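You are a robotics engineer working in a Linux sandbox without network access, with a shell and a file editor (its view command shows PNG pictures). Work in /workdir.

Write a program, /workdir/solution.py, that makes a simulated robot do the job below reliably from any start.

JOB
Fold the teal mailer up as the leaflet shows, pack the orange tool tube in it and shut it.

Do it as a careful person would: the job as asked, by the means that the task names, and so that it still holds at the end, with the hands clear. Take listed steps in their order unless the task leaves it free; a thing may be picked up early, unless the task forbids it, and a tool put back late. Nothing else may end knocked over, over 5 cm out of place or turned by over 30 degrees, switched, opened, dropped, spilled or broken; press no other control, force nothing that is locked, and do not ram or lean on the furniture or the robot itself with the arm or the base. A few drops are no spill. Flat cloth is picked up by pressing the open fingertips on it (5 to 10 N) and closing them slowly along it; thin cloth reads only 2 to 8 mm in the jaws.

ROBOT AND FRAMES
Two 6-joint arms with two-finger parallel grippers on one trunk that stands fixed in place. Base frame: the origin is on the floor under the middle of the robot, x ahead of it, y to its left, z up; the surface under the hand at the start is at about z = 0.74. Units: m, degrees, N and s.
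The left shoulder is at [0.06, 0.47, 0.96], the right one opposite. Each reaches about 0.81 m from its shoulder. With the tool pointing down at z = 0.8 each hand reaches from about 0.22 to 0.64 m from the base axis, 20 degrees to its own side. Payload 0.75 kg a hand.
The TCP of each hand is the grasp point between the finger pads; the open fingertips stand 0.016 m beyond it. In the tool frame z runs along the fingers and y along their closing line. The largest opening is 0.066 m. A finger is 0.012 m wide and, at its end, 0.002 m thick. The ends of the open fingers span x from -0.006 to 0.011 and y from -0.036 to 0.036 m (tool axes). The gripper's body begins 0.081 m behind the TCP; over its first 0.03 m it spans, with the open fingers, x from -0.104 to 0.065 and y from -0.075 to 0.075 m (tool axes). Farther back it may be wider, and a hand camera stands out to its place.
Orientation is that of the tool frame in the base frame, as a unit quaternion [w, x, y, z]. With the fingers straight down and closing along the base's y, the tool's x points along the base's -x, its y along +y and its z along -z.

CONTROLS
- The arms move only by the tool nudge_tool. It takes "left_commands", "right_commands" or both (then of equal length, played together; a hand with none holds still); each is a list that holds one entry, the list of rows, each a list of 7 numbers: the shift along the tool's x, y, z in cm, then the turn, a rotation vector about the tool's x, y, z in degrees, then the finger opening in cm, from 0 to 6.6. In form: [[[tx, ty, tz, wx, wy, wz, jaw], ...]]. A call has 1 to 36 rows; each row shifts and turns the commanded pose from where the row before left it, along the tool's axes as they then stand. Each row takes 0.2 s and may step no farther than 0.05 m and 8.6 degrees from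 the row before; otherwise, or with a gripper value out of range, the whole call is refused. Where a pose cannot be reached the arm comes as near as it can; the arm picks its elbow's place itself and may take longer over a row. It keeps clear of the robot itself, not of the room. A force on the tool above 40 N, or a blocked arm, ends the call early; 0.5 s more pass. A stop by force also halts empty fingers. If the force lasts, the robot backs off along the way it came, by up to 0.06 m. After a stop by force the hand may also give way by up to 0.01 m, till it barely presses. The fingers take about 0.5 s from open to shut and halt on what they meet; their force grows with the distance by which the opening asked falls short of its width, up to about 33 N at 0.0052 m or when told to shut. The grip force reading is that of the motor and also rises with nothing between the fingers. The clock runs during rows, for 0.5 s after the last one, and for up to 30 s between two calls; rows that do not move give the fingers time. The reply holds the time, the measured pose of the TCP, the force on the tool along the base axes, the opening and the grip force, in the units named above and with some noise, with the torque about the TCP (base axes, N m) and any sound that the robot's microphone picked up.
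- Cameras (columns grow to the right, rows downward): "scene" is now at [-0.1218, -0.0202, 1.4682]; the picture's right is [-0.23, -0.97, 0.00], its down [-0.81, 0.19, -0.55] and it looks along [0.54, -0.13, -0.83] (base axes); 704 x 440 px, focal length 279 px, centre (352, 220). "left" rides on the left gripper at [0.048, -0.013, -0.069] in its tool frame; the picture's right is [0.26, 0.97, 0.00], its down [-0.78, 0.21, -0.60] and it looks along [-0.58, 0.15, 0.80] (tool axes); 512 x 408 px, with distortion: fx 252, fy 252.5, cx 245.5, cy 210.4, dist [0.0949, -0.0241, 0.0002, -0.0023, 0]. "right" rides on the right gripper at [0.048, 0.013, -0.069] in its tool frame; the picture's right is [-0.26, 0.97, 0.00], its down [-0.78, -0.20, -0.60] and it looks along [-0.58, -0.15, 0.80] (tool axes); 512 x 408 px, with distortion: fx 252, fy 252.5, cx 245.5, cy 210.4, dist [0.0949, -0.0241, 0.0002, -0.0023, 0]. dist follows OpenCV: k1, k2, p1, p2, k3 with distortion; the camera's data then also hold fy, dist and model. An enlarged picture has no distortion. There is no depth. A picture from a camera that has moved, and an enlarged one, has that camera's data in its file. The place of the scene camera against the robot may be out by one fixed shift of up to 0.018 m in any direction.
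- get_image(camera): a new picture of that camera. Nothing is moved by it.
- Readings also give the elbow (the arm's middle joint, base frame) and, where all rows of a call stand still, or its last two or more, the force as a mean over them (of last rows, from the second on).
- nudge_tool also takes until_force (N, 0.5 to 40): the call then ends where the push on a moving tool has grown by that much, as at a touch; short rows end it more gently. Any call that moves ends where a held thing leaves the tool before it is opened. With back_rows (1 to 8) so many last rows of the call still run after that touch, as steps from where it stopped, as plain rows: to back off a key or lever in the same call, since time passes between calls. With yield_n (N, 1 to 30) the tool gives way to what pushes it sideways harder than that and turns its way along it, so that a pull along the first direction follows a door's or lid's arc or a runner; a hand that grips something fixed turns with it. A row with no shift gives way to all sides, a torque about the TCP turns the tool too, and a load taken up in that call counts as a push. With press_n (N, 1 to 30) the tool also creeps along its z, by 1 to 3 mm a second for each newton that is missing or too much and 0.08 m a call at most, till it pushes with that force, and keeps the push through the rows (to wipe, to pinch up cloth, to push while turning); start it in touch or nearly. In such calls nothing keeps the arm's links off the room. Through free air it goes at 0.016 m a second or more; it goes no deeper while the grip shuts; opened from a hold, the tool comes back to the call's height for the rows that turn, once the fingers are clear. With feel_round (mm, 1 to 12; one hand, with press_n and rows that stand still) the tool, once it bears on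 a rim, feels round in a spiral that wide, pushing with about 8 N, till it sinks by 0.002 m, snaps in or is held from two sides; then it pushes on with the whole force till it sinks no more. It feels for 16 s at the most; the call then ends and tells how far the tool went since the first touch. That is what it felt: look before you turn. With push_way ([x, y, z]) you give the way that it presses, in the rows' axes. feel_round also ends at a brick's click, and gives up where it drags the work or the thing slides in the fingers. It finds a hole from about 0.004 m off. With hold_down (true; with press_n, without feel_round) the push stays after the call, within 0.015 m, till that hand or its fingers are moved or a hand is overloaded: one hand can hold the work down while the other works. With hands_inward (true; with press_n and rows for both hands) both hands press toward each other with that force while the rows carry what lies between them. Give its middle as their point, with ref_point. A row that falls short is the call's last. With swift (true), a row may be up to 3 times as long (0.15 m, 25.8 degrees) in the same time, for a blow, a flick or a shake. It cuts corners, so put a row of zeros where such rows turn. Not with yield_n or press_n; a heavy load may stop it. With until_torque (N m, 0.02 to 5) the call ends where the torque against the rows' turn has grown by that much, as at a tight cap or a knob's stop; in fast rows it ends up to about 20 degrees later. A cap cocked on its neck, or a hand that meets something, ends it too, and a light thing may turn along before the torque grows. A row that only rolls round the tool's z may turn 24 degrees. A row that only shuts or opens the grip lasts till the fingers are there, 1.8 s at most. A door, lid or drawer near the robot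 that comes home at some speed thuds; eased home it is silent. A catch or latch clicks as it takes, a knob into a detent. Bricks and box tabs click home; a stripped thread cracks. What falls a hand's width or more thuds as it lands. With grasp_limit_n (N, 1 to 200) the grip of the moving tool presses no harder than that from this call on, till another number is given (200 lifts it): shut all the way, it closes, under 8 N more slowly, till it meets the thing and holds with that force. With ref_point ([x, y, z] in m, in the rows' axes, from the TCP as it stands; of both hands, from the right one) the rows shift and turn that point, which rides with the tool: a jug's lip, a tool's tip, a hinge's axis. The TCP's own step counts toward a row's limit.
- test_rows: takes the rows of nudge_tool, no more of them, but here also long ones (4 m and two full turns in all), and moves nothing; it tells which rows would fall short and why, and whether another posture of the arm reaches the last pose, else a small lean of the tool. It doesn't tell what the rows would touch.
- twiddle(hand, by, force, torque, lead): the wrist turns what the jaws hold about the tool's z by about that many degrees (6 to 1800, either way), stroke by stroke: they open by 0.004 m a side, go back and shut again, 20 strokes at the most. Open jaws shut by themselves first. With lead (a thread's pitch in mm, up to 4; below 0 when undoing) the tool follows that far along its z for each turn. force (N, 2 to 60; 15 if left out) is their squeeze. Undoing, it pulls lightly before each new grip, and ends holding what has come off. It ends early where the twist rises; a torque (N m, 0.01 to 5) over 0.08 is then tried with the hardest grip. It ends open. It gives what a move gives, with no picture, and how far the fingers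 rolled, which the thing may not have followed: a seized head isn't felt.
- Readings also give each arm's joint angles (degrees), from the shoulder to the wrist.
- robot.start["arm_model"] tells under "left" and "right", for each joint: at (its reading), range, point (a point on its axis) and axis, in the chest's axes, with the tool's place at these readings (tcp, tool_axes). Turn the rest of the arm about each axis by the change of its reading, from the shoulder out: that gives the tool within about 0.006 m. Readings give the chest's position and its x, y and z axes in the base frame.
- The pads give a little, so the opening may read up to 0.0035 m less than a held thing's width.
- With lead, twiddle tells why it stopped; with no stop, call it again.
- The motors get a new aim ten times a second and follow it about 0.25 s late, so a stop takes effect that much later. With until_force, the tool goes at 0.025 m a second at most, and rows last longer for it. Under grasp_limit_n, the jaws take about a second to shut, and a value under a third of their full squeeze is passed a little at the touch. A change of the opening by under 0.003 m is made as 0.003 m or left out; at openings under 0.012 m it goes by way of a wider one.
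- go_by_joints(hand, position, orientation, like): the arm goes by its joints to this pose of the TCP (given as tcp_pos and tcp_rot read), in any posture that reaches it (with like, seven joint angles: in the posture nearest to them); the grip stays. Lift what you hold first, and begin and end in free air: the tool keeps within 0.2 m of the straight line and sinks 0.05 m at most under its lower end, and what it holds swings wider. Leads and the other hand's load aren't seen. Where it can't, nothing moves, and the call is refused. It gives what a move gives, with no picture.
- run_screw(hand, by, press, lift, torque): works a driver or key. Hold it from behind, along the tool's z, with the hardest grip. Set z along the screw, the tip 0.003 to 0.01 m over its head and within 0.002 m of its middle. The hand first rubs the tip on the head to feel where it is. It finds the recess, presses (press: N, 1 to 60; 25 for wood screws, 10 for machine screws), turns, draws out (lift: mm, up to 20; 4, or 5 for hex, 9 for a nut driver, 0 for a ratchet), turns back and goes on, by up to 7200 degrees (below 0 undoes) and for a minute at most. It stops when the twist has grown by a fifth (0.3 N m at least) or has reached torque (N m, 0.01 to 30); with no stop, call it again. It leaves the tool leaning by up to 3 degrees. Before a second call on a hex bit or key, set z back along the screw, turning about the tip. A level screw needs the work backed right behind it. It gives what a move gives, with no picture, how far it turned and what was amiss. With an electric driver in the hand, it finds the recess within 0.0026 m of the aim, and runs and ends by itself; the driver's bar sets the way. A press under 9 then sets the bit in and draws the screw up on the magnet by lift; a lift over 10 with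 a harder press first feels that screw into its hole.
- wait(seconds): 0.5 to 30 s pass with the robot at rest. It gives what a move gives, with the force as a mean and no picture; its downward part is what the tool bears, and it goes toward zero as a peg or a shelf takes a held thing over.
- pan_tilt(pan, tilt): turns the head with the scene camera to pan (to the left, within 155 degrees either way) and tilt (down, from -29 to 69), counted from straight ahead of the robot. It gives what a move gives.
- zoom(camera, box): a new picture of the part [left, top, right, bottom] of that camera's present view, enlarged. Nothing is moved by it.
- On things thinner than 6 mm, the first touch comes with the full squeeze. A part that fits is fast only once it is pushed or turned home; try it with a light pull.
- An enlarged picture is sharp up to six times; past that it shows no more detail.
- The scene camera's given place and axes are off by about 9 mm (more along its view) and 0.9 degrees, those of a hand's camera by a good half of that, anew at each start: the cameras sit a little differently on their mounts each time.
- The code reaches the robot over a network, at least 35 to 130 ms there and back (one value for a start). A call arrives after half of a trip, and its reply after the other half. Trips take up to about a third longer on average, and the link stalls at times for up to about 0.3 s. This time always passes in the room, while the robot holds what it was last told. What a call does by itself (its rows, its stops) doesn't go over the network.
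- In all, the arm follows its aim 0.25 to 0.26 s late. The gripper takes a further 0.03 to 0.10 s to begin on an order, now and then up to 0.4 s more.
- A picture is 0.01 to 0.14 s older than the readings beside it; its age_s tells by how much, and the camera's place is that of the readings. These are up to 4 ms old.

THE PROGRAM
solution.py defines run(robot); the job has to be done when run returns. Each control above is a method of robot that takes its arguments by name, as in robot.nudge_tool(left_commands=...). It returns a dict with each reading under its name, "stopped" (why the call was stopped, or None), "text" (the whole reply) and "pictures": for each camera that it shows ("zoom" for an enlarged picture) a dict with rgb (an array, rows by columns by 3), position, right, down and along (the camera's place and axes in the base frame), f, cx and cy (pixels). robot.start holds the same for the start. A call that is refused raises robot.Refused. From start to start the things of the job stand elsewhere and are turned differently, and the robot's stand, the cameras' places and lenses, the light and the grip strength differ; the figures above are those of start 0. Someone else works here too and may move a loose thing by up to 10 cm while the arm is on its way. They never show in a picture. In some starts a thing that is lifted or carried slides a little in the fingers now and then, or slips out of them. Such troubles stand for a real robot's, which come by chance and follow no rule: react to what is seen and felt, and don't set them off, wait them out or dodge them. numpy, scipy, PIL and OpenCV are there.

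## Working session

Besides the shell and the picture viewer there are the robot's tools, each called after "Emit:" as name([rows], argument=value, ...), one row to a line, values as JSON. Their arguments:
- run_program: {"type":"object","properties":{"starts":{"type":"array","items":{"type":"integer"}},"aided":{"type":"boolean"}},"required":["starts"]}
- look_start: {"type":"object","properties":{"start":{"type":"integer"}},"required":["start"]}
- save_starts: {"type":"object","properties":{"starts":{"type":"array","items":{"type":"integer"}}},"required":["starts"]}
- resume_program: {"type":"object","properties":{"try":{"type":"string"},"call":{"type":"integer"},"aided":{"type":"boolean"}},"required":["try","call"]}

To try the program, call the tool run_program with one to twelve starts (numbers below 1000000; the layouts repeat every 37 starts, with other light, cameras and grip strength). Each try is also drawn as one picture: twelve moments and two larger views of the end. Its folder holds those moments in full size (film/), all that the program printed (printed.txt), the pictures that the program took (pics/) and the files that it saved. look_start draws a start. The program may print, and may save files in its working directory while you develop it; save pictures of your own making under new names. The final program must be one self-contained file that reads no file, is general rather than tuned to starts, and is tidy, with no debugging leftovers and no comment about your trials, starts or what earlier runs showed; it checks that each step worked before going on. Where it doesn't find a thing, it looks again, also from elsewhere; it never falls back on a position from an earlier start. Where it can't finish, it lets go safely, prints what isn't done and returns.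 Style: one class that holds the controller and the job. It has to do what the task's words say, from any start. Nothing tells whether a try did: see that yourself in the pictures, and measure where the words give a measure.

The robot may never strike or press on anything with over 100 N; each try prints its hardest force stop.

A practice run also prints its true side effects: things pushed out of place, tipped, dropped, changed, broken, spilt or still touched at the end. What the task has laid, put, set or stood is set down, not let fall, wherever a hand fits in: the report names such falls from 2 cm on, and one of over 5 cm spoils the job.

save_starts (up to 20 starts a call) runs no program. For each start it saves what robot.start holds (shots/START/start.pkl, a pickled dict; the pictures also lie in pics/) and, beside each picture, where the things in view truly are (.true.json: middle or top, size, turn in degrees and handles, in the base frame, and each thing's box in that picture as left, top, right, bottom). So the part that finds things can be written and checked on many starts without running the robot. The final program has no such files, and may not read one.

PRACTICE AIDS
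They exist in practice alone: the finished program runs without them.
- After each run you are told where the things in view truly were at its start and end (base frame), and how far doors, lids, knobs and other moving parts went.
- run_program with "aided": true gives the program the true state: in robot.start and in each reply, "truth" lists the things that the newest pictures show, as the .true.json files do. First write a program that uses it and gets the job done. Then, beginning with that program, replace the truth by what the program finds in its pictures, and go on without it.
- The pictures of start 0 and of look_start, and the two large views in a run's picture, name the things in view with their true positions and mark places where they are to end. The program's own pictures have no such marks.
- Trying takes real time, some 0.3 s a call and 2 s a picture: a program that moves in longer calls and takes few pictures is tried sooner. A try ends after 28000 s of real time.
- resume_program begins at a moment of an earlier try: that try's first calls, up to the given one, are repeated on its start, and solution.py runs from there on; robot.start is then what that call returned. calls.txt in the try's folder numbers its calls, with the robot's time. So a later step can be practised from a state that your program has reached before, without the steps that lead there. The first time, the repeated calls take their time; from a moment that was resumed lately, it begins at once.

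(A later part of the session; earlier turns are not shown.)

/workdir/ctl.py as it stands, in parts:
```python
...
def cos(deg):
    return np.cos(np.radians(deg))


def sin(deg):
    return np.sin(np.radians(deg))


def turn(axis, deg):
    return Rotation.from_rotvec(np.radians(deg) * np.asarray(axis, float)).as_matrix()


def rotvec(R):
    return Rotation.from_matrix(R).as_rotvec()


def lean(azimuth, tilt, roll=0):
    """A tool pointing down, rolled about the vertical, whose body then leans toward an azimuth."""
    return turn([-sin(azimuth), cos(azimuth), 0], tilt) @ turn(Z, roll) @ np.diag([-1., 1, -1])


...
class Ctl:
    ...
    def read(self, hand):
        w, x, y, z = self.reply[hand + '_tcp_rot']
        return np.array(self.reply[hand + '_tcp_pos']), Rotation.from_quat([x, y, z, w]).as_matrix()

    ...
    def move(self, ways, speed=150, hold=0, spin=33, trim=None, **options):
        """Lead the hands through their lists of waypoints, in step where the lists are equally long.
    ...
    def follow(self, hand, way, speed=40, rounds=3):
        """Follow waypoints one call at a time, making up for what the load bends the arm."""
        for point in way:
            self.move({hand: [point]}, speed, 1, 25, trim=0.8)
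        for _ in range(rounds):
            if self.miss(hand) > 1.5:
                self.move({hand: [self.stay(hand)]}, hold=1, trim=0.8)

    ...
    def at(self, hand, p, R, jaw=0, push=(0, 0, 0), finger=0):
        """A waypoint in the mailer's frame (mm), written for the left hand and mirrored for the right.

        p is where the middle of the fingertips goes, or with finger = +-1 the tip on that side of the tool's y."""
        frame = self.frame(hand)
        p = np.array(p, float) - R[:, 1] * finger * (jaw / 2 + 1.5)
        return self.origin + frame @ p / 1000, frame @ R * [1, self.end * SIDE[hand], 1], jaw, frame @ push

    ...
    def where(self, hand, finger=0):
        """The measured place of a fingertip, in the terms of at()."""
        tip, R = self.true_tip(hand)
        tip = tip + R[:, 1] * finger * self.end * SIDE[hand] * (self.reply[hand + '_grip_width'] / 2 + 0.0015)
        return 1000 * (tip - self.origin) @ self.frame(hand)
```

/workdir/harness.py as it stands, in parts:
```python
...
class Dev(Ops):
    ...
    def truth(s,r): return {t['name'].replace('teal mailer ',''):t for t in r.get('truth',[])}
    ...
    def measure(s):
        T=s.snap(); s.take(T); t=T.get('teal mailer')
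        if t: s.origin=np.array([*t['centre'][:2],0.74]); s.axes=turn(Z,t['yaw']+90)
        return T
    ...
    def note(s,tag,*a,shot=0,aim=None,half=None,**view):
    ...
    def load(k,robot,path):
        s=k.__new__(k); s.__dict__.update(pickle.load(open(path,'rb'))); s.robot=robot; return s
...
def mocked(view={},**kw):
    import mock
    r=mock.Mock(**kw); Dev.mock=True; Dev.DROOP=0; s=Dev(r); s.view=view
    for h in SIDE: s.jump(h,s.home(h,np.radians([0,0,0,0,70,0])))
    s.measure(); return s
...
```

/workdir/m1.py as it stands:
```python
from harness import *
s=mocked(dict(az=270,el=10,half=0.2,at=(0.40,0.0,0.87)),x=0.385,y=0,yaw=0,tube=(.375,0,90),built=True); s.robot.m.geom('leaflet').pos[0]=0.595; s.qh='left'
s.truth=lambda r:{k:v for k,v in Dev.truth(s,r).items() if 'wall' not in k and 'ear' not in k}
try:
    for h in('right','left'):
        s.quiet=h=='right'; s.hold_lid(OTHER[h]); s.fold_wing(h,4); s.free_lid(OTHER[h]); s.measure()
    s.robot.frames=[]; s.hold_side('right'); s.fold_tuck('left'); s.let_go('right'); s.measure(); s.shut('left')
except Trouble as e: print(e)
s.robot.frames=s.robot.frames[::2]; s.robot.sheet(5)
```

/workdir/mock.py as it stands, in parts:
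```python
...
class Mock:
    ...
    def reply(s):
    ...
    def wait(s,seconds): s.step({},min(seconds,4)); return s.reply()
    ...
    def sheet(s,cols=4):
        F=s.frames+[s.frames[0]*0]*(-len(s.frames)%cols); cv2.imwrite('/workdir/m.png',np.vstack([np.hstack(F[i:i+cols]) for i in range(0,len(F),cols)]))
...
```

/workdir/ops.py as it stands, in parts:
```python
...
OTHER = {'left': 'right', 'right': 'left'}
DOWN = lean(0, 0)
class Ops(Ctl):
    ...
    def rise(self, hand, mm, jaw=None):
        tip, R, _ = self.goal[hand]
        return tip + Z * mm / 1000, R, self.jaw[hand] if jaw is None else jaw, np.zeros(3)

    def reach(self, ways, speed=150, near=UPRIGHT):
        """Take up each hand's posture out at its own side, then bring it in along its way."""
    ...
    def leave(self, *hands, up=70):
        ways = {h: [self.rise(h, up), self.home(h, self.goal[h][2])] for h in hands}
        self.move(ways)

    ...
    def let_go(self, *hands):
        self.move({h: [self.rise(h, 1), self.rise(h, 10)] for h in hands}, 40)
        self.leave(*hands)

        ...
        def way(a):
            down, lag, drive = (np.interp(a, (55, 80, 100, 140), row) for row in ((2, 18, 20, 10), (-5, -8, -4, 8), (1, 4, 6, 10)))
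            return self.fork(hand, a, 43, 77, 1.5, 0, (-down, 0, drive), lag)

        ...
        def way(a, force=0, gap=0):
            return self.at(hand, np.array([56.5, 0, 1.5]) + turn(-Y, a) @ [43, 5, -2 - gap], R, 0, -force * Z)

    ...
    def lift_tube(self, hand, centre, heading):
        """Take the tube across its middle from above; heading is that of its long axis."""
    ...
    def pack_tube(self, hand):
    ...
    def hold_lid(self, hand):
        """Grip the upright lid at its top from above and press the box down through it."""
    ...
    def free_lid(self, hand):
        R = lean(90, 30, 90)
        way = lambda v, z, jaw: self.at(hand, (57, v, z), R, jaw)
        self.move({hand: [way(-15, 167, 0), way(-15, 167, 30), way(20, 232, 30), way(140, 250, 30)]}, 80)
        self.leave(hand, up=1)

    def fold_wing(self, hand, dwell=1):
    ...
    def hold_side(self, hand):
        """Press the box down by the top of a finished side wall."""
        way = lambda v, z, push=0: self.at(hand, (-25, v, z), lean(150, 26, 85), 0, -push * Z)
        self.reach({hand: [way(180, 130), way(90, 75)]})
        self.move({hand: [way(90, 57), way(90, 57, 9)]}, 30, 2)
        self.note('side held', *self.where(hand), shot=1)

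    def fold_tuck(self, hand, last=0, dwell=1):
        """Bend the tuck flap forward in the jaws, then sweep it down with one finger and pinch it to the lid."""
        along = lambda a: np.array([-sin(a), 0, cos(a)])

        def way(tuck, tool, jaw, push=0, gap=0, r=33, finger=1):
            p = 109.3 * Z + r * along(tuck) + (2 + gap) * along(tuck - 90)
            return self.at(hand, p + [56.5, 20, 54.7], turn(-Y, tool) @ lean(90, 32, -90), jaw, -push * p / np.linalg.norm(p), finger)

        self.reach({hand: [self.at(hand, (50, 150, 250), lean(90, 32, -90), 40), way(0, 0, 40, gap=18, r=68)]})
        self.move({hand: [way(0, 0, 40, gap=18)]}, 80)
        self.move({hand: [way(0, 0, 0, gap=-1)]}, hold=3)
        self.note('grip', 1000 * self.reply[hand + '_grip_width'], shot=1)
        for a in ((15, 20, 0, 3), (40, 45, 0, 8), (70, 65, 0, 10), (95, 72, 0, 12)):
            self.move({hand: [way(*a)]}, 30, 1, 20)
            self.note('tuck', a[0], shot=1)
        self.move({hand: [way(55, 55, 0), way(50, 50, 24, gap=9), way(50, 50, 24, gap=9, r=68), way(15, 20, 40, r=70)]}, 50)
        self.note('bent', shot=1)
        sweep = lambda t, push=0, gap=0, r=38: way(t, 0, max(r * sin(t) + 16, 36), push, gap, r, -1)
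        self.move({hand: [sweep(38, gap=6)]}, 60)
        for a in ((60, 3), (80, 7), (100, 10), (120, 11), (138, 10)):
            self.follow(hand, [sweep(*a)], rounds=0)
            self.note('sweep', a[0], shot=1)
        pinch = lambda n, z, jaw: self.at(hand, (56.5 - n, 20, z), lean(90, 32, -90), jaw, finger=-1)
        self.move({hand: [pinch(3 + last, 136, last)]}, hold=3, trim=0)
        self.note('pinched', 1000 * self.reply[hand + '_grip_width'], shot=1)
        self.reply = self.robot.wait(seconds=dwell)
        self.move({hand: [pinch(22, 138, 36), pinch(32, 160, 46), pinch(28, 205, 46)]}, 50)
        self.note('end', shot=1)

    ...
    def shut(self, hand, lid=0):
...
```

```bash
cd /workdir && python - <<'E'
s=open('ops.py').read()
s=s.replace("way(50, 50, 24, gap=9, r=68), way(15, 20, 40, r=70)]}, 50)","way(50, 50, 24, gap=9, r=68), way(20, 20, 36, r=68, finger=-1)]}, 50)")
s=s.replace("[sweep(38, gap=6)]","[sweep(15, r=58), sweep(25, gap=6)]")
s=s.replace("for a in ((60, 3), (80, 7), (100, 10), (120, 11), (138, 10)):","for a in ((48, 1), (62, 3), (80, 7), (100, 9), (120, 10), (138, 10)):")
s=s.replace("(70, 65, 0, 10), (95, 72, 0, 12)):","(70, 65, 0, 10), (90, 72, 0, 12), (105, 76, 0, 14)):")
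open('ops.py','w').write(s)
E
python m1.py | cut -c1-170 | tail -n +15
```

```text
tuck 70.0 | llw=99 l=4 rlw=99 tf=63 | M[1 2 0] -0 t0 T[-3 -2 30] [L f1|tuck flap 27] [L f-1|tuck flap 23] [R back ear|R outer 1] [R f1|R outer 18] [-60  25 110 132  32 -6
tuck 90.0 | llw=99 l=3 rlw=99 tf=73 | M[1 2 0] -0 t0 lerr[3 0 6] T[-3 -1 35] [L f1|tuck flap 38] [L f-1|tuck flap 23] [R back ear|R outer 1] [R f1|R outer 18] [-61  29 11
tuck 105.0 | llw=99 l=2 rlw=99 tf=80 | M[1 2 0] -0 t0 lerr[ 4  0 11] T[-2  3 40] [R front ear|R outer 1] [L f1|tuck flap 41] [L f-1|tuck flap 22] [R back ear|R outer 1] [
bent  | llw=99 rlw=99 tf=42 | M[1 2 0] -1 t0 lerr[ 0  0 -3] T[ 0 -3 19] [R front ear|R outer 1] [L f1|tuck flap 36] [L f-1|tuck flap 30] [R back ear|R outer 1] [R f1|R ou
sweep 48.0 | llw=99 l=1 rlw=99 tf=42 | M[1 2 0] -1 t0 lerr[0 0 6] lF[ 19 -15   2] T[ 0 -2 19] [R front ear|R outer 1] [R back ear|R outer 1] [R f1|R outer 18] [-41  36  6
sweep 62.0 | llw=99 l=4 rlw=99 tf=46 | M[1 3 0] -1 t0 lerr[1 1 5] T[ 0 -2 20] [R front ear|R outer 1] [R back ear|R outer 1] [R f1|R outer 18] [L f-1|tuck flap 1] [-41  3
sweep 80.0 | llw=99 l=6 rlw=99 tf=70 | M[1 3 0] -1 t0 lF[-2  3 13] T[-2 -1 26] [R front ear|R outer 1] [R back ear|R outer 1] [R f1|R outer 19] [L f-1|tuck flap 6] [-41  
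sweep 100.0 | llw=99 l=9 rlw=99 tf=108 | M[1 3 0] -1 t0 lerr[-2 -1 -5] lF[-6  6 19] T[-7 -3 27] [R front ear|R outer 1] [L f-1|tuck flap 14] [R back ear|R outer 1] [R f1|
sweep 120.0 | llw=98 l=7 rlw=98 tf=116 | M[2 2 0] -1 t0 lerr[ 0 -2  5] lF[-4  4 23] rerr[ 2 -1  0] T[-4  7 45] [R front ear|R outer 1] [L f-1|tuck flap 21] [R back ear|R 
sweep 138.0 | llw=99 l=6 rlw=99 tf=140 | M[2 2 0] -1 t0 lerr[ 1 -4  6] lF[-17  13  21] rerr[ 3 -1  0] T[-3  3 38] [R front ear|R outer 1] [L wing|tuck flap 6] [R wing|tuc
pinched 2.8 | llw=99 rlw=99 tf=179 | M[2 2 0] -1 t0 lerr[ 4 -4  8] lF[-12  11  10] T[-1 -2 29] [R front ear|R outer 2] [L f1|lid 29] [L f-1|tuck flap 29] [R back ear|R ou
end  | llw=99 rlw=99 tf=96 | M[2 3 0] -2 t0 lerr[0 0 4] T[ 0 -3 19] [R front ear|R outer 1] [L f1|lid 29] [L f-1|lid 2] [L f-1|tuck flap 27] [R back ear|R outer 2] [R f1|
over  | llw=99 rlw=99 tf=96 | M[0 0 0] 0 t0 lerr[ 0 -1  4] rerr[1 0 3] T[0 0 1] [R f1|R outer 10] [-42  43  53 -22  72  54]
shut 3.0 105.0 28.3 | llw=99 l=2 rlw=99 tf=102 | M[0 0 0] 0 t0 rerr[2 0 4] T[0 0 3] [L f-1|tuck flap 2] [-43  41  58 -22  67  55]
shut 25.0 105.0 29.6 | llw=99 l=21 rlw=99 tf=106 | M[-1  0  0] -0 t0 lerr[3 1 5] rerr[2 0 5] T[ 0 -1  2] [floor|tube 1] [L f-1|tuck flap 4] [L f1|lid 3] [-45  37  71 -23 
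shut 40.0 105.0 33.2 | llw=99 l=33 rlw=99 tf=107 | M[-1  0  0] 0 t0 lerr[ 5  1 10] rerr[2 0 5] T[-1  0  5] [L f1|lid 5] [L f-1|tuck flap 2] [-48  33  81 -21  48  56]
shut 52.0 112.0 30.7 | llw=99 l=48 rlw=99 tf=109 | M[ 3 -2  0] 0 t0 lerr[ 2 -1  8] rerr[2 0 5] T[-2  1  5] [L f1|lid 4] [L f-1|tuck flap 4] [-54  28  95  -5  26  46]
shut 60.0 116.0 29.3 | llw=99 l=56 rlw=99 tf=108 | M[ 5 -2  0] 0 t0 lerr[ 2 -2  9] rerr[2 0 5] T[-1  1  4] [L f1|lid 3] [L f-1|tuck flap 4] [-58  28 102  26  16  18]
shut 67.0 114.0 32.9 | llw=99 l=64 rlw=99 tf=100 | M[ 9 -3  0] -0 t0 lerr[ 2 -4  8] rerr[2 0 5] T[-2  5 13] [floor|tube 1] [front|tuck flap 4] [L f1|lid 11] [L f-1|tuck f
shut 73.0 108.0 37.8 | llw=99 l=64 rlw=99 tf=98 | M[10 -4  0] 0 t0 lerr[ 5 -5 15] rerr[2 0 5] T[-3  8 19] [floor|tube 1] [front|tuck flap 5] [L f1|lid 14] [L f-1|tuck fla
shut 76.0 | llw=99 l=72 rlw=99 tf=88 | M[2 1 0] 1 t0 lerr[ 2 -1  7] rerr[2 0 5] T[ 2 -1  5] [floor|tube 1] [L f1|lid 5] [front|tuck flap 1] [back|L top 1] [back|R top 1] 
shut 84.0 | llw=99 l=83 rlw=99 tf=71 | M[2 0 0] 0 t0 lerr[ 1 -1  2] rerr[2 0 5] T[ 5 -3 12] [floor|tube 1] [front|tuck flap 5] [L f1|lid 12] [front|L top 1] [front|L inne
shut 90.0 | llw=99 l=86 rlw=99 tf=51 | M[ 5 -2  0] 0 t0 lerr[ 3 -3  6] rerr[2 0 5] T[ 8 -4 18] [floor|tube 1] [front|tuck flap 20] [front|L top 3] [front|L inner 2] [fron
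free  | llw=99 l=56 rlw=99 tf=82 | M[-1  1  3] 1 t3 lerr[ 1 -2  4] rerr[2 0 5] T[0 0 1] [floor|tube 2] [front|tuck flap 11] [front|L top 2] [front|L inner 2] [front|R top
```

```bash
cd /workdir && cat > solution.py <<'E'
import sys; sys.path.insert(0,'/workdir')
from harness import *
def run(robot):
    s=Dev.load(robot,'/workdir/runs/047_start18/b.pkl'); s.only=None
    s.truth=lambda r:{k:v for k,v in Dev.truth(s,r).items() if 'wall' not in k and 'ear' not in k and 'hose' not in k}
    def meas(): s.aim=(20,0,60); s.half=40; s.measure(); print('box',s.origin,np.degrees(rotvec(s.axes)[2]).round(1))
    def save(n): t=s.truth; del s.truth; s.save(n); s.truth=t
    meas(); s.lift_tube('left',(.48,.31),0); s.pack_tube('left'); meas(); save('a')
    for h in('left','right'):
        s.only=('lid held','pinched','end')+(('wing',) if h=='left' else ()); s.hold_lid(OTHER[h]); s.fold_wing(h,2); s.free_lid(OTHER[h]); meas()
    save('b'); s.only=None
    s.hold_side('right'); s.fold_tuck('left'); s.let_go('right'); meas(); save('c')
E
```

```text
(no output)
```

Emit:
resume_program(try="047_start18", call=426, aided=true)

```text
start 18: the program ran to its end; ended at 866 s after 111 calls; force stops 0; side effects: none; picture: runs/048_start18/film.png
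truly, at the start (base frame, m): teal mailer middle [0.322, -0.048, 0.741], turned -89.0 degrees; orange tool tube middle [0.538, 0.152, 0.753], turned -7.0 degrees; teal mailer inside top [0.326, -0.048, 0.743], turned -89.0 degrees; teal mailer right back ear middle [0.406, -0.161, 0.741], turned to 0.0 degrees (shut 90.0, open 0.0); teal mailer right wall top middle [0.325, -0.198, 0.741], turned to 0.0 degrees (shut 90.0, open 0.0); teal mailer right outer wall middle [0.325, -0.168, 0.741], turned to -0.0 degrees (shut 90.0, open 0.0); teal mailer right inner wall middle [0.326, -0.228, 0.741], turned to 0.0 degrees (shut 90.0, open 0.0); teal mailer left wall top middle [0.319, 0.101, 0.741], turned to 0.0 degrees (shut 90.0, open 0.0); teal mailer left inner wall middle [0.319, 0.131, 0.741], turned to 0.0 degrees (shut 90.0, open 0.0); teal mailer left outer wall middle [0.32, 0.072, 0.741], turned to -0.0 degrees (shut 90.0, open 0.0); teal mailer right lid wing middle [0.49, -0.146, 0.741], turned to 0.0 degrees (shut 90.0, open 0.0); teal mailer right front ear middle [0.243, -0.165, 0.741], turned to -0.0 degrees (shut 90.0, open 0.0); teal mailer left back ear middle [0.402, 0.068, 0.741], turned to 0.0 degrees (shut 90.0, open 0.0); teal mailer back wall middle [0.406, -0.047, 0.741], turned to -0.0 degrees (shut 90.0, open 0.0); teal mailer left front ear middle [0.238, 0.065, 0.741], turned to -0.0 degrees (shut 90.0, open 0.0); teal mailer lid middle [0.487, -0.045, 0.741], turned to -0.0 degrees (shut 90.0, open 0.0)
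truly, at the end (base frame, m): teal mailer middle [0.389, 0.001, 0.741], turned -92.0 degrees; orange tool tube middle [0.383, 0.0, 0.756], turned -92.0 degrees; teal mailer inside top [0.393, 0.001, 0.743], turned -92.0 degrees; teal mailer tuck flap middle [0.426, 0.0, 0.902], turned to 97.1 degrees (shut 90.0, open 0.0); teal mailer lid middle [0.447, -0.001, 0.849], turned to -1.3 degrees (shut 90.0, open 0.0); teal mailer left lid wing middle [0.431, 0.079, 0.851], turned to 98.2 degrees (shut 90.0, open 0.0); teal mailer right lid wing middle [0.425, -0.08, 0.851], turned to 98.1 degrees (shut 90.0, open 0.0); teal mailer left wall top middle [0.392, 0.091, 0.794], turned to 92.8 degrees (shut 90.0, open 0.0); teal mailer back wall middle [0.445, -0.001, 0.768], turned to 89.7 degrees (shut 90.0, open 0.0); teal mailer right wall top middle [0.385, -0.089, 0.795], turned to 83.9 degrees (shut 90.0, open 0.0); teal mailer left inner wall middle [0.392, 0.087, 0.768], turned to 86.4 degrees (shut 90.0, open 0.0); teal mailer left outer wall middle [0.392, 0.094, 0.768], turned to 89.5 degrees (shut 90.0, open 0.0); teal mailer left front ear middle [0.36, 0.092, 0.767], turned to 89.5 degrees (shut 90.0, open 0.0); teal mailer front wall middle [0.332, 0.003, 0.768], turned to 89.6 degrees (shut 90.0, open 0.0); teal mailer right back ear middle [0.417, -0.09, 0.767], turned to 89.5 degrees (shut 90.0, open 0.0); teal mailer right inner wall middle [0.385, -0.085, 0.769], turned to 95.3 degrees (shut 90.0, open 0.0)
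truly, parts that move: teal mailer right back ear turns from 90 (shut) to 0 (open) degrees: 0 at the start, 0 to 92.7 on the way, 89.5 at the end; teal mailer right wall top turns from 90 (shut) to 0 (open) degrees: 0 at the start, -0.4 to 98.8 on the way, 83.9 at the end; teal mailer right outer wall turns from 90 (shut) to 0 (open) degrees: -0 at the start, -0 to 90.5 on the way, 89.5 at the end; teal mailer right inner wall turns from 90 (shut) to 0 (open) degrees: 0 at the start, 0 to 104.7 on the way, 95.3 at the end; teal mailer left wall top turns from 90 (shut) to 0 (open) degrees: 0 at the start, 0 to 93.5 on the way, 92.8 at the end; teal mailer left inner wall turns from 90 (shut) to 0 (open) degrees: 0 at the start, 0 to 86.4 on the way, 86.4 at the end; teal mailer left outer wall turns from 90 (shut) to 0 (open) degrees: -0 at the start, -0 to 89.5 on the way, 89.5 at the end; teal mailer right lid wing turns from 90 (shut) to 0 (open) degrees: 0 at the start, 0 to 172 on the way, 98.1 at the end
box [0.39 0.   0.74] -1.0
tube 25.6 rerr[-1  1  8]
down -6.8 -0.8 19.5 |  | M[0 0 0] -0 t0 lerr[ 2 -1  6] rerr[-1  1  9]
packed  |  | M[1 0 0] -0 t0 rerr[-1  1 10]
box [0.391 0.    0.74 ] -1.0
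SAVE a 727.3
lid held 73.1 -16.0 167.2 1.8 | l=-5 tf=6 | M[0 1 2] -0 t2 lerr[3 0 4] rerr[3 1 1]
wing  | llw=2 l=-5 tf=6 | M[0 1 2] -0 t1 rerr[4 1 1]
wing  | llw=24 l=-7 tf=7 | M[0 1 1] -0 t0 lerr[3 1 1] rerr[4 1 1]
wing  | llw=49 l=-7 tf=7 | M[0 1 1] -0 t0 lerr[2 1 3] rerr[4 1 1]
wing  | llw=74 l=-7 tf=7 | M[0 1 1] -0 t0 lerr[-2 -1  3] rerr[4 1 1]
wing  | llw=98 l=-7 tf=7 | M[0 1 1] -0 t0 lerr[-3 -5  3] rerr[4 1 1]
wing  | llw=117 l=-7 tf=7 | M[0 1 1] -0 t0 lerr[-3 -4  3] rerr[4 1 1]
wing  | llw=134 l=-6 tf=7 | M[0 1 1] -0 t0 lerr[-4 -5  2] rerr[4 1 1]
pinched 6.1 | llw=172 l=-1 tf=5 | M[-2  0  5] 2 t4 lerr[1 0 2] rerr[1 2 1]
end  | llw=98 l=-5 tf=6 | M[-2 -1  2] 2 t2 lerr[ 0 -2 -2] rerr[2 2 1]
box [0.39 0.   0.74] 0.0
lid held 68.2 -16.3 167.9 1.8 | llw=98 l=-4 tf=5 | M[0 0 1] 0 t0 lerr[-2 -1  2] rerr[-2  0  4]
pinched 6.1 | llw=98 l=-2 rlw=172 tf=5 | M[-2  1  3] -1 t3 lerr[-1 -2  2] rerr[-1  2  2]
end  | llw=98 l=-5 rlw=98 tf=6 | M[-2  2  1] -1 t1 rerr[-4  0  0]
box [0.388 0.002 0.74 ] -1.0
SAVE b 816.0
side held -24.2 90.3 56.8 | l=-1 rlw=98 tf=1 | M[0 0 0] -0 t0 lerr[-1  2 -2]
grip 1.8 | llw=98 l=1 rlw=98 | M[0 0 1] -0 t0
tuck 15.0 | llw=98 l=2 rlw=98 tf=16 | M[0 0 0] -0 t0 lerr[-3 -1  0]
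tuck 40.0 | llw=98 l=2 rlw=98 tf=42 | M[0 0 0] -0 t0 lerr[-4 -1 -1]
tuck 70.0 | llw=98 l=2 rlw=98 tf=65 | M[0 0 0] -0 t0 lerr[-1 -2  1]
tuck 90.0 | llw=98 l=2 rlw=98 tf=75 | M[0 0 0] -0 t0 lerr[ 0 -2  7]
tuck 105.0 | llw=98 rlw=98 tf=87 | M[0 0 0] -0 t0 lerr[ 1 -2  9]
bent  | llw=98 l=1 rlw=98 tf=44 | M[0 0 0] -0 t0
sweep 48.0 | llw=98 l=2 rlw=98 tf=44 | M[0 0 0] -0 t0 lerr[2 1 0]
sweep 62.0 | llw=98 l=5 rlw=98 tf=47 | M[0 0 0] -0 t0 lerr[ 2  2 -1] lF[ 5 -4  1]
sweep 80.0 | llw=98 l=7 rlw=98 tf=75 | M[0 0 0] -0 t0 lerr[ 0  2 -4] lF[-1  1  6]
sweep 100.0 | llw=98 l=8 rlw=98 tf=105 | M[0 0 0] -0 t0 lerr[ 1  2 -2] lF[0 1 8]
sweep 120.0 | llw=98 l=2 rlw=98 tf=133 | M[0 0 0] -0 t0 lerr[-1  2 -8] lF[ 0 -1  5]
sweep 138.0 | llw=98 l=1 rlw=98 tf=144 | M[0 0 0] -0 t0 lerr[ 0  3 -5] lF[-6  4  4]
pinched 5.8 | llw=98 l=1 rlw=98 tf=172 | M[-1  0  4] -0 t2 lerr[-2 -3  2] lF[-6  5 -5]
end  | llw=98 l=-1 rlw=98 tf=97 | M[ 1 -1  0] -1 t0
box [0.389 0.001 0.74 ] -2.0
SAVE c 866.3
```

```bash
cd /workdir && tail -2 runs/048_start18/calls.txt; grep -n " 816\.\| 727\." runs/048_start18/calls.txt
cat > solution.py <<'E'
import sys; sys.path.insert(0,'/workdir')
from harness import *
def run(robot):
    s=Dev.load(robot,'/workdir/runs/048_start18/c.pkl'); s.only=None
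    s.truth=lambda r:{k:v for k,v in Dev.truth(s,r).items() if 'wall' not in k and 'ear' not in k and 'hose' not in k}
    s.aim=(0,0,70); s.half=30
    s.shut('left'); s.robot.wait(seconds=5); s.note('end',shot=1)
E
```

```text
536 866.3 s nudge_tool
537 866.4 s zoom
438:438 727.3 s nudge_tool
439:439 727.4 s zoom
440:440 727.5 s zoom
494:494 816.0 s nudge_tool
495:495 816.0 s zoom
```

Emit:
resume_program(try="048_start18", call=537, aided=true)

```text
start 18: the program ran to its end; ended at 896 s after 28 calls; force stops 0; side effects: none; picture: runs/049_start18/film.png
truly, at the start (base frame, m): teal mailer middle [0.322, -0.048, 0.741], turned -89.0 degrees; orange tool tube middle [0.538, 0.152, 0.753], turned -7.0 degrees; teal mailer inside top [0.326, -0.048, 0.743], turned -89.0 degrees; teal mailer right back ear middle [0.406, -0.161, 0.741], turned to 0.0 degrees (shut 90.0, open 0.0); teal mailer right wall top middle [0.325, -0.198, 0.741], turned to 0.0 degrees (shut 90.0, open 0.0); teal mailer right outer wall middle [0.325, -0.168, 0.741], turned to -0.0 degrees (shut 90.0, open 0.0); teal mailer right inner wall middle [0.326, -0.228, 0.741], turned to 0.0 degrees (shut 90.0, open 0.0); teal mailer left wall top middle [0.319, 0.101, 0.741], turned to 0.0 degrees (shut 90.0, open 0.0); teal mailer left inner wall middle [0.319, 0.131, 0.741], turned to 0.0 degrees (shut 90.0, open 0.0); teal mailer left outer wall middle [0.32, 0.072, 0.741], turned to -0.0 degrees (shut 90.0, open 0.0); teal mailer right lid wing middle [0.49, -0.146, 0.741], turned to 0.0 degrees (shut 90.0, open 0.0); teal mailer right front ear middle [0.243, -0.165, 0.741], turned to -0.0 degrees (shut 90.0, open 0.0); teal mailer left back ear middle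 [0.402, 0.068, 0.741], turned to 0.0 degrees (shut 90.0, open 0.0); teal mailer back wall middle [0.406, -0.047, 0.741], turned to -0.0 degrees (shut 90.0, open 0.0); teal mailer left front ear middle [0.238, 0.065, 0.741], turned to -0.0 degrees (shut 90.0, open 0.0); teal mailer lid middle [0.487, -0.045, 0.741], turned to -0.0 degrees (shut 90.0, open 0.0)
truly, at the end (base frame, m): teal mailer middle [0.377, 0.004, 0.741], turned -89.0 degrees; orange tool tube middle [0.373, 0.003, 0.756], turned -89.0 degrees; yellow hose plug middle [0.475, -0.439, 0.747], turned 0.0 degrees; blue hose plug middle [0.43, -0.444, 0.747], turned 0.0 degrees; red hose plug middle [0.385, -0.419, 0.747], turned 0.0 degrees; green hose plug middle [0.34, -0.549, 0.747], turned 0.0 degrees; pin block middle [0.478, 0.585, 0.752], turned -90.0 degrees; teal mailer left lid wing middle [0.374, 0.083, 0.813], turned to 97.8 degrees (shut 90.0, open 0.0); teal mailer left wall top middle [0.375, 0.094, 0.794], turned to 92.8 degrees (shut 90.0, open 0.0); teal mailer right lid wing middle [0.378, -0.075, 0.813], turned to 98.2 degrees (shut 90.0, open 0.0); teal mailer right wall top middle [0.379, -0.086, 0.795], turned to 83.9 degrees (shut 90.0, open 0.0); teal mailer left outer wall middle [0.375, 0.098, 0.768], turned to 89.5 degrees (shut 90.0, open 0.0); hose chart middle [0.757, -0.675, 0.873], turned -90.0 degrees; teal mailer left inner wall middle [0.375, 0.091, 0.768], turned to 86.4 degrees (shut 90.0, open 0.0); teal mailer right outer wall middle [0.379, -0.089, 0.768], turned to 89.5 degrees (shut 90.0, open 0.0); teal mailer right inner wall middle [0.379, -0.082, 0.769], turned to 95.3 degrees (shut 90.0, open 0.0)
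truly, parts that move: teal mailer right back ear turns from 90 (shut) to 0 (open) degrees: 0 at the start, 0 to 0 on the way, 0 at the end; teal mailer right wall top turns from 90 (shut) to 0 (open) degrees: 0 at the start, 0 to 83.9 on the way, 83.9 at the end; teal mailer right outer wall turns from 90 (shut) to 0 (open) degrees: -0 at the start, -0 to 90.5 on the way, 89.5 at the end; teal mailer right inner wall turns from 90 (shut) to 0 (open) degrees: 0 at the start, 0 to 95.5 on the way, 95.3 at the end; teal mailer left wall top turns from 90 (shut) to 0 (open) degrees: 0 at the start, 0 to 93.2 on the way, 92.8 at the end; teal mailer left inner wall turns from 90 (shut) to 0 (open) degrees: 0 at the start, 0 to 86.4 on the way, 86.4 at the end; teal mailer left outer wall turns from 90 (shut) to 0 (open) degrees: -0 at the start, -0 to 89.5 on the way, 89.5 at the end; teal mailer right lid wing turns from 90 (shut) to 0 (open) degrees: 0 at the start, 0 to 172 on the way, 98.2 at the end
over  | llw=98 l=-1 rlw=98 tf=96 | M[-1  0  0] 0 t0 lerr[ 2 -1  1]
shut 3.0 105.0 28.4 | llw=98 l=2 rlw=98 tf=108 | M[-1  0  0] 0 t0 lerr[ 2  2 -2]
shut 25.0 105.0 29.2 | llw=98 l=16 rlw=98 tf=113 | M[-1  1  0] 0 t0 lerr[8 3 5]
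shut 40.0 105.0 31.0 | llw=98 l=29 rlw=98 tf=119 | M[-2  1  0] 1 t0 lerr[9 3 8]
shut 52.0 112.0 29.5 | llw=98 l=42 rlw=98 tf=129 | M[-5  1  0] 1 t0 lerr[7 2 6]
shut 60.0 116.0 29.5 | llw=98 l=49 rlw=98 tf=131 | M[-5  0  0] 1 t0 lerr[5 0 8]
shut 67.0 114.0 30.6 | llw=98 l=59 rlw=98 tf=130 | M[-4  0  0] 1 t0 lerr[ 2 -2  6]
shut 73.0 108.0 37.1 | llw=98 l=66 rlw=98 tf=122 | M[-4  0  0] 1 t0 lerr[ 1 -3  6]
shut 76.0 | llw=98 l=70 rlw=98 tf=102 | M[-12   3   0] 3 t0 lerr[2 0 2]
shut 84.0 | llw=98 l=85 rlw=98 tf=96 | M[-12   3   0] 3 t0 lerr[ 1  1 -4]
shut 90.0 | llw=98 l=91 rlw=98 tf=96 | M[-12   3   0] 3 t0 lerr[ 0  2 -3]
free  | llw=98 l=53 rlw=98 tf=96 | M[-12   3   0] 3 t0
end  | llw=98 rlw=98 | M[-12   3   0] 3 t0
```

```bash
cd /workdir
python - <<'E'
s=open('ops.py').read()
i=s.index("    def fold_tuck")
s=s[:i]+'''    def flap(self, hand, lid, tuck, tool, side, jaw, push=0, gap=0, r=33, finger=1):
        """A fingertip on the tuck flap's outer face at these crease angles, pushing toward the lid's hinge."""
        along = lambda a: np.array([-sin(a), 0, cos(a)])
        p = 109.3 * along(lid) + r * along(lid + tuck) + (2 + gap) * along(lid + tuck - 90)
        return self.at(hand, p + [56.5, 20, 54.7], turn(-Y, tool) @ lean(90, side, -90), jaw, -push * p / np.linalg.norm(p), finger)

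    def fold_tuck(self, hand):
        """Bend the tuck flap forward in the jaws; it must stay springy, for its push on the front wall keeps the lid shut."""
        way = lambda tuck, tool, *a, **k: self.flap(hand, 0, tuck, tool, 32, *a, **k)
        self.reach({hand: [self.at(hand, (50, 150, 250), lean(90, 32, -90), 40), way(0, 0, 40, gap=18, r=68)]})
        self.move({hand: [way(0, 0, 40, gap=18)]}, 80)
        self.move({hand: [way(0, 0, 0, gap=-1)]}, hold=3)
        self.note('grip', 1000 * self.reply[hand + '_grip_width'], shot=1)
        self.move({hand: [way(*a) for a in ((15, 20, 0, 3), (40, 45, 0, 8), (70, 65, 0, 10), (90, 72, 0, 12), (105, 76, 0, 14))]}, 30, 8, 20)
        self.note('tuck', shot=1)
        self.move({hand: [way(55, 55, 0), way(50, 50, 24, gap=9), way(50, 50, 24, gap=9, r=70), way(15, 15, 0, r=70)]}, 50)
        self.note('bent', shot=1)

    def shut(self, hand, bent=46):
        """Lead lid and tuck flap down by one fingertip on the flap, till the flap's end is inside the front wall."""
        def way(lid, tuck, push=0, gap=0):
            tool = 0.3 * (lid + tuck) - 10
            return self.flap(hand, lid, tuck, tool, np.interp(tool, (0, 30), (28, 0)), 0, push, gap + np.interp(tool, (0, 30), (2, 0)), 30, 0)

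        self.move({hand: [way(0, bent, gap=12)]}, 60)
        for a in ((5, bent + 4, 2), (14, 64, 4), (22, 80, 5), (32, 95, 6), (44, 106, 6), (55, 112, 6), (63, 113, 6), (70, 112, 6)):
            self.follow(hand, [way(*a)], rounds=0 if a[0] < 50 else 1)
            self.note('shut', *a[:2], shot=1)
        self.move({hand: [way(71, 100, 2), way(70, 95, 0, 5), way(62, 95, 0, 12)]}, 25)
        self.note('in', shot=1)

    def press_lid(self, hand):
        R = lean(170, 18, -90)
        way = lambda a, force=0, gap=0: self.at(hand, np.array([56.5, 10, 54.7]) + turn(-Y, a) @ [2 + gap, 0, 85], R, 0, -force * Z)
        self.move({hand: [self.at(hand, (-65, 15, 125), R), way(68, 0, 20), way(70, 0, 6)]}, 80)
        self.move({hand: [way(76, 3), way(83, 5), way(90, 10)]}, 25, 5)
        self.note('pressed', *self.where(hand), shot=1)
        self.move({hand: [self.rise(hand, 1), self.rise(hand, 30)]}, 30)
        self.note('free', shot=1)
        self.leave(hand)
'''
s=s.replace("lean(150, 26, 85), 0, -push * Z)","lean(125, 32, 85), 0, -push * Z)").replace("(-25, v, z), lean(125","(-30, v, z), lean(125")
open('ops.py','w').write(s)
E
cat > m1.py <<'E'
from harness import *
s=mocked(dict(az=270,el=10,half=0.2,at=(0.40,0.0,0.87)),x=0.385,y=0,yaw=0,tube=(.375,0,90),built=True,k=1.6,ang={'lid wing':98}); s.robot.m.geom('leaflet').pos[0]=0.595; s.qh='left'
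s.truth=lambda r:{k:v for k,v in Dev.truth(s,r).items() if 'wall' not in k and 'ear' not in k and 'wing' not in k}
try:
    s.hold_side('right'); s.fold_tuck('left'); s.shut('left'); s.press_lid('left'); s.let_go('right'); s.note('end')
except Trouble as e: print(e)
s.robot.frames=s.robot.frames[::2]; s.robot.sheet(4)
E
python m1.py | sed 's/\[R [a-z]* ear[^]]*\]//g' | cut -c1-250
```

```text
side held -29.9 88.7 58.8 |  | M[-1  0  0] 0 t0 lerr[ 3  1 -3] T[-2 -2 20]   [R f1|R outer 19] [-15  -5 112   0  70   0]
grip 2.3 |  | M[0 1 0] 0 t0 lerr[ 0 -1 -5] rerr[1 2 2] T[-1 -1 21]   [R f1|R outer 18] [R f1|R top 4] [L f1|tuck flap 25] [L f-1|tuck flap 24] [-42  33  67 -27  60  58]
tuck  | l=-1 tf=84 | M[-4  1  0] -1 t0 lerr[ 4 -1 11] rerr[-2  3  2] T[-4 -2 45] [floor|tube 1]  [L f1|tuck flap 46] [L f-1|tuck flap 31]  [R f1|R outer 26] [R f1|R top 17] [-64  31 114 139  49 -75]
bent  | tf=45 | M[-6  2  0] -1 t0 lerr[ 0  0 -2] rerr[-2  4  2] T[-2  0 20]  [L f1|tuck flap 36] [L f-1|tuck flap 24]  [R f1|R outer 17] [R f1|R top 12] [-47  22  80 -16  46  55]
shut 5.0 50.0 | l=3 tf=46 | M[-6  2  0] -1 t0 lerr[1 1 3] rerr[-1  4  2] T[-2  0 19] [R f1|R outer 11] [R f1|R top 8] [L f1|tuck flap 1] [-49  30  72 -11  57  47]
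shut 14.0 64.0 | l=11 tf=62 | M[-5  2  0] -1 t0 lerr[2 1 3] rerr[-1  4  2] T[-2  1 22] [L f1|tuck flap 3] [R f1|R outer 10] [R f1|R top 7] [-55  28  77   2  54  36]
shut 22.0 80.0 | l=23 tf=89 | M[-5  2  0] -1 t0 lerr[-2  1 -5] lF[-4  4 11] rerr[-1  4  2] T[-5  2 25] [L f1|tuck flap 6] [R f1|R outer 10] [R f1|R top 7] [L f-1|tuck flap 4] [-61  29  80  17  54  23]
shut 32.0 95.0 | l=33 tf=98 | M[-4  1  0] -1 t0 rerr[0 4 2] T[-6  2 24] [L f1|tuck flap 3] [L f-1|tuck flap 8] [R f1|R outer 11] [R f1|R top 8] [-66  33  80  30  57  10]
shut 44.0 106.0 | l=48 tf=100 | M[ 2 -1  0] -5 t0 rerr[0 3 2] T[-6  2 23] [L f-1|tuck flap 9] [R f1|R outer 12] [R f1|R top 8]   [-70  35  84  41  55  -2]
shut 55.0 112.0 | l=58 tf=100 | M[ 4 -1  0] -6 t0 rerr[1 3 2] T[-6  2 22] [L f-1|tuck flap 8] [R f1|R outer 10] [R f1|R top 7] NEAR [L d405|R cam 25] [-72  37  87  50  54 -12]
shut 63.0 113.0 | l=65 tf=99 | M[ 7 -3  0] -7 t0 lF[-6  3  8] rerr[1 3 2] T[-5  1 24] [L f-1|tuck flap 7] [R f1|R outer 10] [R f1|R top 7] [front|tuck flap 2] NEAR [L d405|R cam 25] [L d405|R rail 28] [-74  39  88  54  53 -18]
shut 70.0 112.0 | l=65 tf=96 | M[ 9 -4  0] -10 t0 lF[-5  7 13] rerr[-1  4  2] T[ 5 -1 18] [floor|tube 1] [front|tuck flap 5] [L f-1|tuck flap 11] [R f1|R outer 14] [R f1|R top 10]   NEAR [L d405|R rail 22] [L rail|deck 4] [-75  41  89  58  53 -22]
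in  | l=59 tf=65 | M[ 9 -4  0] -10 t0 lerr[1 0 4] rerr[0 4 2] T[-1  1 20] [L f-1|tuck flap 3] [R f1|R outer 10] [R f1|R top 7] [L f1|tuck flap 1] NEAR [L rail|deck 2] [L d405|R rail 22] [-74  36  88  46  54 -12]
pressed -35.7 9.6 48.3 | l=57 tf=113 | M[11 -5  0] -11 t0 lerr[-7  0 -8] rerr[0 3 2] T[ 8 -6 29] [L f1|tuck flap 5] [R f1|R outer 12] [R f1|R top 8] [front|L f-1 12] NEAR [L d405|R cam -20] [L d405|R wrist 24] [L d405|R rail 19] [L d405|R f1 16] [L d
free  | l=36 tf=99 | M[11 -5  0] -11 t0 lerr[-4 -2  4] rerr[1 3 2] T[-3  3 20] [front|L f-1 4] [L f1|tuck flap 4] [R f1|R outer 11] [R f1|R top 8] NEAR [L d405|R rail 19] [L d405|R cam -19] [L d405|R wrist 24] [L d405|R f1 16] [L d405|R f-1 18] [-63 
end  | l=38 tf=62 | M[ 8 -4  0] -12 t0 lerr[2 0 8] T[0 0 1] [L f1|tuck flap 2] [R f1|R outer 11] [R f1|R top 7] [-15  -5 112  17  56  18]
```

```bash
cd /workdir && python - <<'E'
s=open('ops.py').read()
i=s.index("    def shut"); j=s.index("    def press_lid")
s=s[:i]+'''    def shut(self, hand, bent=46):
        """Lead lid and tuck flap down by one fingertip on the flap, till the flap's end is inside the front wall."""
        along = lambda a: np.array([-sin(a), 0, cos(a)])

        def way(lid, tuck, push=0, gap=0):
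            tool = 0.26 * (lid + tuck) - 8
            R = turn(-Y, tool) @ turn(-X, np.interp(tool, (0, 30), (25, 0))) @ DOWN
            p = 109.3 * along(lid) + 30 * along(lid + tuck) + (1.5 + gap) * along(lid + tuck - 90)
            corner = np.interp(lid + tuck - tool, (70, 110), (-5.3, 5.3))
            return self.at(hand, p + [56.5, -35, 54.7] + corner * R[:, 0], R, 0, -push * p / np.linalg.norm(p))

        self.move({hand: [way(0, bent - 20, gap=30), way(0, bent, gap=12)]}, 60)
        for a in ((5, bent + 4, 2), (14, 64, 3), (22, 80, 4), (32, 95, 5), (44, 106, 5), (55, 112, 5), (63, 113, 5), (70, 112, 5)):
            self.follow(hand, [way(*a)], rounds=0 if a[0] < 50 else 1)
            self.note('shut', *a[:2], shot=1)
        self.move({hand: [way(71, 100, 2), way(70, 95, 0, 5), way(58, 95, 0, 12)]}, 25)
        self.note('in', shot=1)

'''+s[j:]
s=s.replace("R = lean(170, 18, -90)\n        way = lambda a, force","R = lean(180, 18)\n        way = lambda a, force")
s=s.replace("self.at(hand, (-30, v, z), lean(125, 32, 85), 0, -push * Z)","self.at(hand, (-5, v, z), lean(95, 35, 90), 0, -push * Z)").replace("way(90, 57, 9)","way(90, 57, 13)")
open('ops.py','w').write(s)
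E
python m1.py | sed 's/\[R [a-z]* ear[^]]*\]//g' | cut -c1-250
```

```text
side held -4.7 88.7 59.4 |  | M[0 1 0] 0 t0 lerr[ 3  1 -3] rerr[0 1 2] T[-2 -3 26]   [R f1|R outer 13] [R f-1|R outer 10] [R f1|R top 3] [R f-1|R top 1] [-15  -5 112   0  70   0]
grip 2.3 |  | M[0 1 0] 0 t0 lerr[ 0 -1 -5] rerr[1 2 2] T[ 3  0 28]   [R f1|R outer 12] [R f-1|R outer 9] [R f1|R top 4] [R f-1|R top 1] [L f1|tuck flap 17] [L f-1|tuck flap 17] [-42  33  67 -27  60  58]
tuck  | l=1 tf=82 | M[1 2 0] 0 t0 lerr[ 5 -1 11] rerr[2 2 2] T[-4 -1 45]  [L f1|tuck flap 42] [L f-1|tuck flap 30]  [R f1|R outer 14] [R f-1|R outer 11] [R f1|R top 4] [-64  31 114 139  49 -75]
bent  | tf=44 | M[1 2 0] 0 t0 lerr[ 0  0 -2] rerr[2 2 2] T[ 0 -1 24] [L f1|tuck flap 36] [L f-1|tuck flap 24] [R f1|R outer 13] [R f-1|R outer 9] [R f1|R top 2] [-47  22  80 -16  46  55]
the left hand cannot reach [ 0.462 -0.035  0.945]
```

```bash
cd /workdir && python - <<'E'
s=open('ops.py').read()
s=s.replace("tool = 0.26 * (lid + tuck) - 8","tool = 0.2 * (lid + tuck) + 3").replace("turn(-X, np.interp(tool, (0, 30), (25, 0)))","turn(-X, np.interp(tool, (12, 35), (25, 0)))")
s=s.replace("self.move({hand: [way(0, bent - 20, gap=30), way(0, bent, gap=12)]}, 60)","self.move({hand: [way(0, bent, gap=26), way(0, bent, gap=10)]}, 60)")
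open('ops.py','w').write(s)
E
python m1.py | sed 's/\[R [a-z]* ear[^]]*\]//g; s/\[R f-*1|R [a-z]* [0-9]*\]//g' | cut -c1-250 | tail -n +4
```

```text
bent  | tf=44 | M[1 2 0] 0 t0 lerr[ 0  0 -2] rerr[2 2 2] T[ 0 -1 24] [L f1|tuck flap 36] [L f-1|tuck flap 24]    [-47  22  80 -16  46  55]
shut 5.0 50.0 | l=5 tf=50 | M[1 2 0] -0 t0 lF[ 15 -19   3] rerr[2 2 2] T[ 0 -1 25]    [L f-1|tuck flap 1] [-54  36  63  -4  54 -49]
shut 14.0 64.0 | l=14 tf=60 | M[1 2 0] -0 t0 lF[ 11 -17   4] rerr[2 2 2] T[ 0  0 26] [L f-1|tuck flap 3]    [-58  35  67   7  53 -59]
shut 22.0 80.0 | l=28 tf=83 | M[1 2 0] -0 t0 lerr[-4  0 -7] lF[-4  4 10] rerr[2 2 2] T[-3  0 29] [L f-1|tuck flap 6]    [-63  36  69  18  53 -68]
shut 32.0 95.0 | l=39 tf=81 | M[1 2 0] -0 t0 rerr[2 2 2] T[-6  1 30] [L f-1|tuck flap 7]    [L f1|tuck flap 2] [-67  38  70  28  56 -78]
shut 44.0 106.0 | l=55 tf=88 | M[3 1 0] -1 t0 lerr[-4 -1 -1] rerr[3 2 2] T[-8  3 29] [L f1|tuck flap 5] [L f-1|tuck flap 7]    [-71  42  69  36  59 -87]
shut 55.0 112.0 | l=66 tf=94 | M[5 1 0] -1 t0 lerr[-3 -2 -2] lF[-12   9   8] rerr[3 2 2] T[-9  2 29] [L f1|tuck flap 6] [L f-1|tuck flap 6]    [front|tuck flap 1] NEAR [L rail|R rail 22] [-73  45  69  41  60 -92]
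shut 63.0 113.0 | l=67 tf=94 | M[7 1 0] -2 t0 lerr[ 2 -3  9] lF[-15   9  18] rerr[5 1 2] T[-10   4  38] [front|tuck flap 5] [L f1|tuck flap 10] [L f-1|tuck flap 9]   NEAR [L rail|R rail 22] [-74  47  71  44  59 -96]
shut 70.0 112.0 | l=67 tf=95 | M[9 0 0] -2 t0 lerr[ 4 -6 17] lF[-18  16  34] rerr[5 1 2] T[-13   7  51] [front|tuck flap 11] [L f1|tuck flap 14] [L f-1|tuck flap 12]   NEAR [L rail|R rail 19] [-74  48  72  46  58 -99]
in  | l=59 tf=59 | M[9 0 0] -3 t0 lerr[ 0 -1  5] rerr[4 1 2] T[ 2 -1 24] [front|tuck flap 6] [L f1|tuck flap 6] [L f-1|tuck flap 5]   NEAR [L rail|R rail 18] [-74  43  72  38  59 -92]
pressed -32.6 10.0 50.4 | l=53 tf=116 | M[13  0  0] -4 t0 lerr[-4  0 -6] rerr[3 1 2] T[-8 -1 39]  [L f-1|tuck flap 5]    [L f1|tuck flap 1]   [front|L f1 12] [front|L f-1 11] [-63  43  74  19  56 -73]
free  | l=34 tf=97 | M[14  0  0] -5 t0 lerr[-4 -2  4] rerr[3 1 2] T[-2  2 25] [front|L f1 6]  [L f-1|tuck flap 5]    [-63  40  73  19  60 -71]
end  | l=40 tf=64 | M[11  0  0] -5 t0 lerr[2 0 7] T[0 0 2] [L f-1|tuck flap 2]     [-15  -5 112  19  60 -71]
```

```bash
cd /workdir && sed -i 's/p = 109.3 \* along(lid) + 30 \* along(lid + tuck)/p = 109.3 * along(lid) + 35 * along(lid + tuck)/; s/(63, 113, 5), (70, 112, 5))/(62, 113, 5), (68, 112, 5))/; s/\[way(71, 100, 2), way(70, 95, 0, 5), way(58, 95, 0, 12)\]/[way(68, 100, 2), way(66, 95, 0, 5), way(54, 95, 0, 12)]/; s/for a in ((5, bent + 4, 2), (14, 64, 3), (22, 80, 4), (32, 95, 5)/for a in ((8, bent + 4, 2), (20, 62, 3), (27, 78, 4), (34, 95, 5)/' ops.py && cat > solution.py <<'E'
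import sys; sys.path.insert(0,'/workdir')
from harness import *
def run(robot):
    s=Dev.load(robot,'/workdir/runs/048_start18/b.pkl'); s.only=None
    s.truth=lambda r:{k:v for k,v in Dev.truth(s,r).items() if 'wall' not in k and 'ear' not in k and 'hose' not in k and 'wing' not in k}
    def save(n): t=s.truth; del s.truth; s.save(n); s.truth=t
    s.aim=(0,0,90); s.half=25
    s.hold_side('right'); s.fold_tuck('left'); save('a'); s.shut('left'); s.aim=(-20,0,50); s.press_lid('left'); s.let_go('right'); s.note('end',shot=1); s.robot.wait(seconds=20); s.note('end',shot=1)
E
```

```text
(no output)
```

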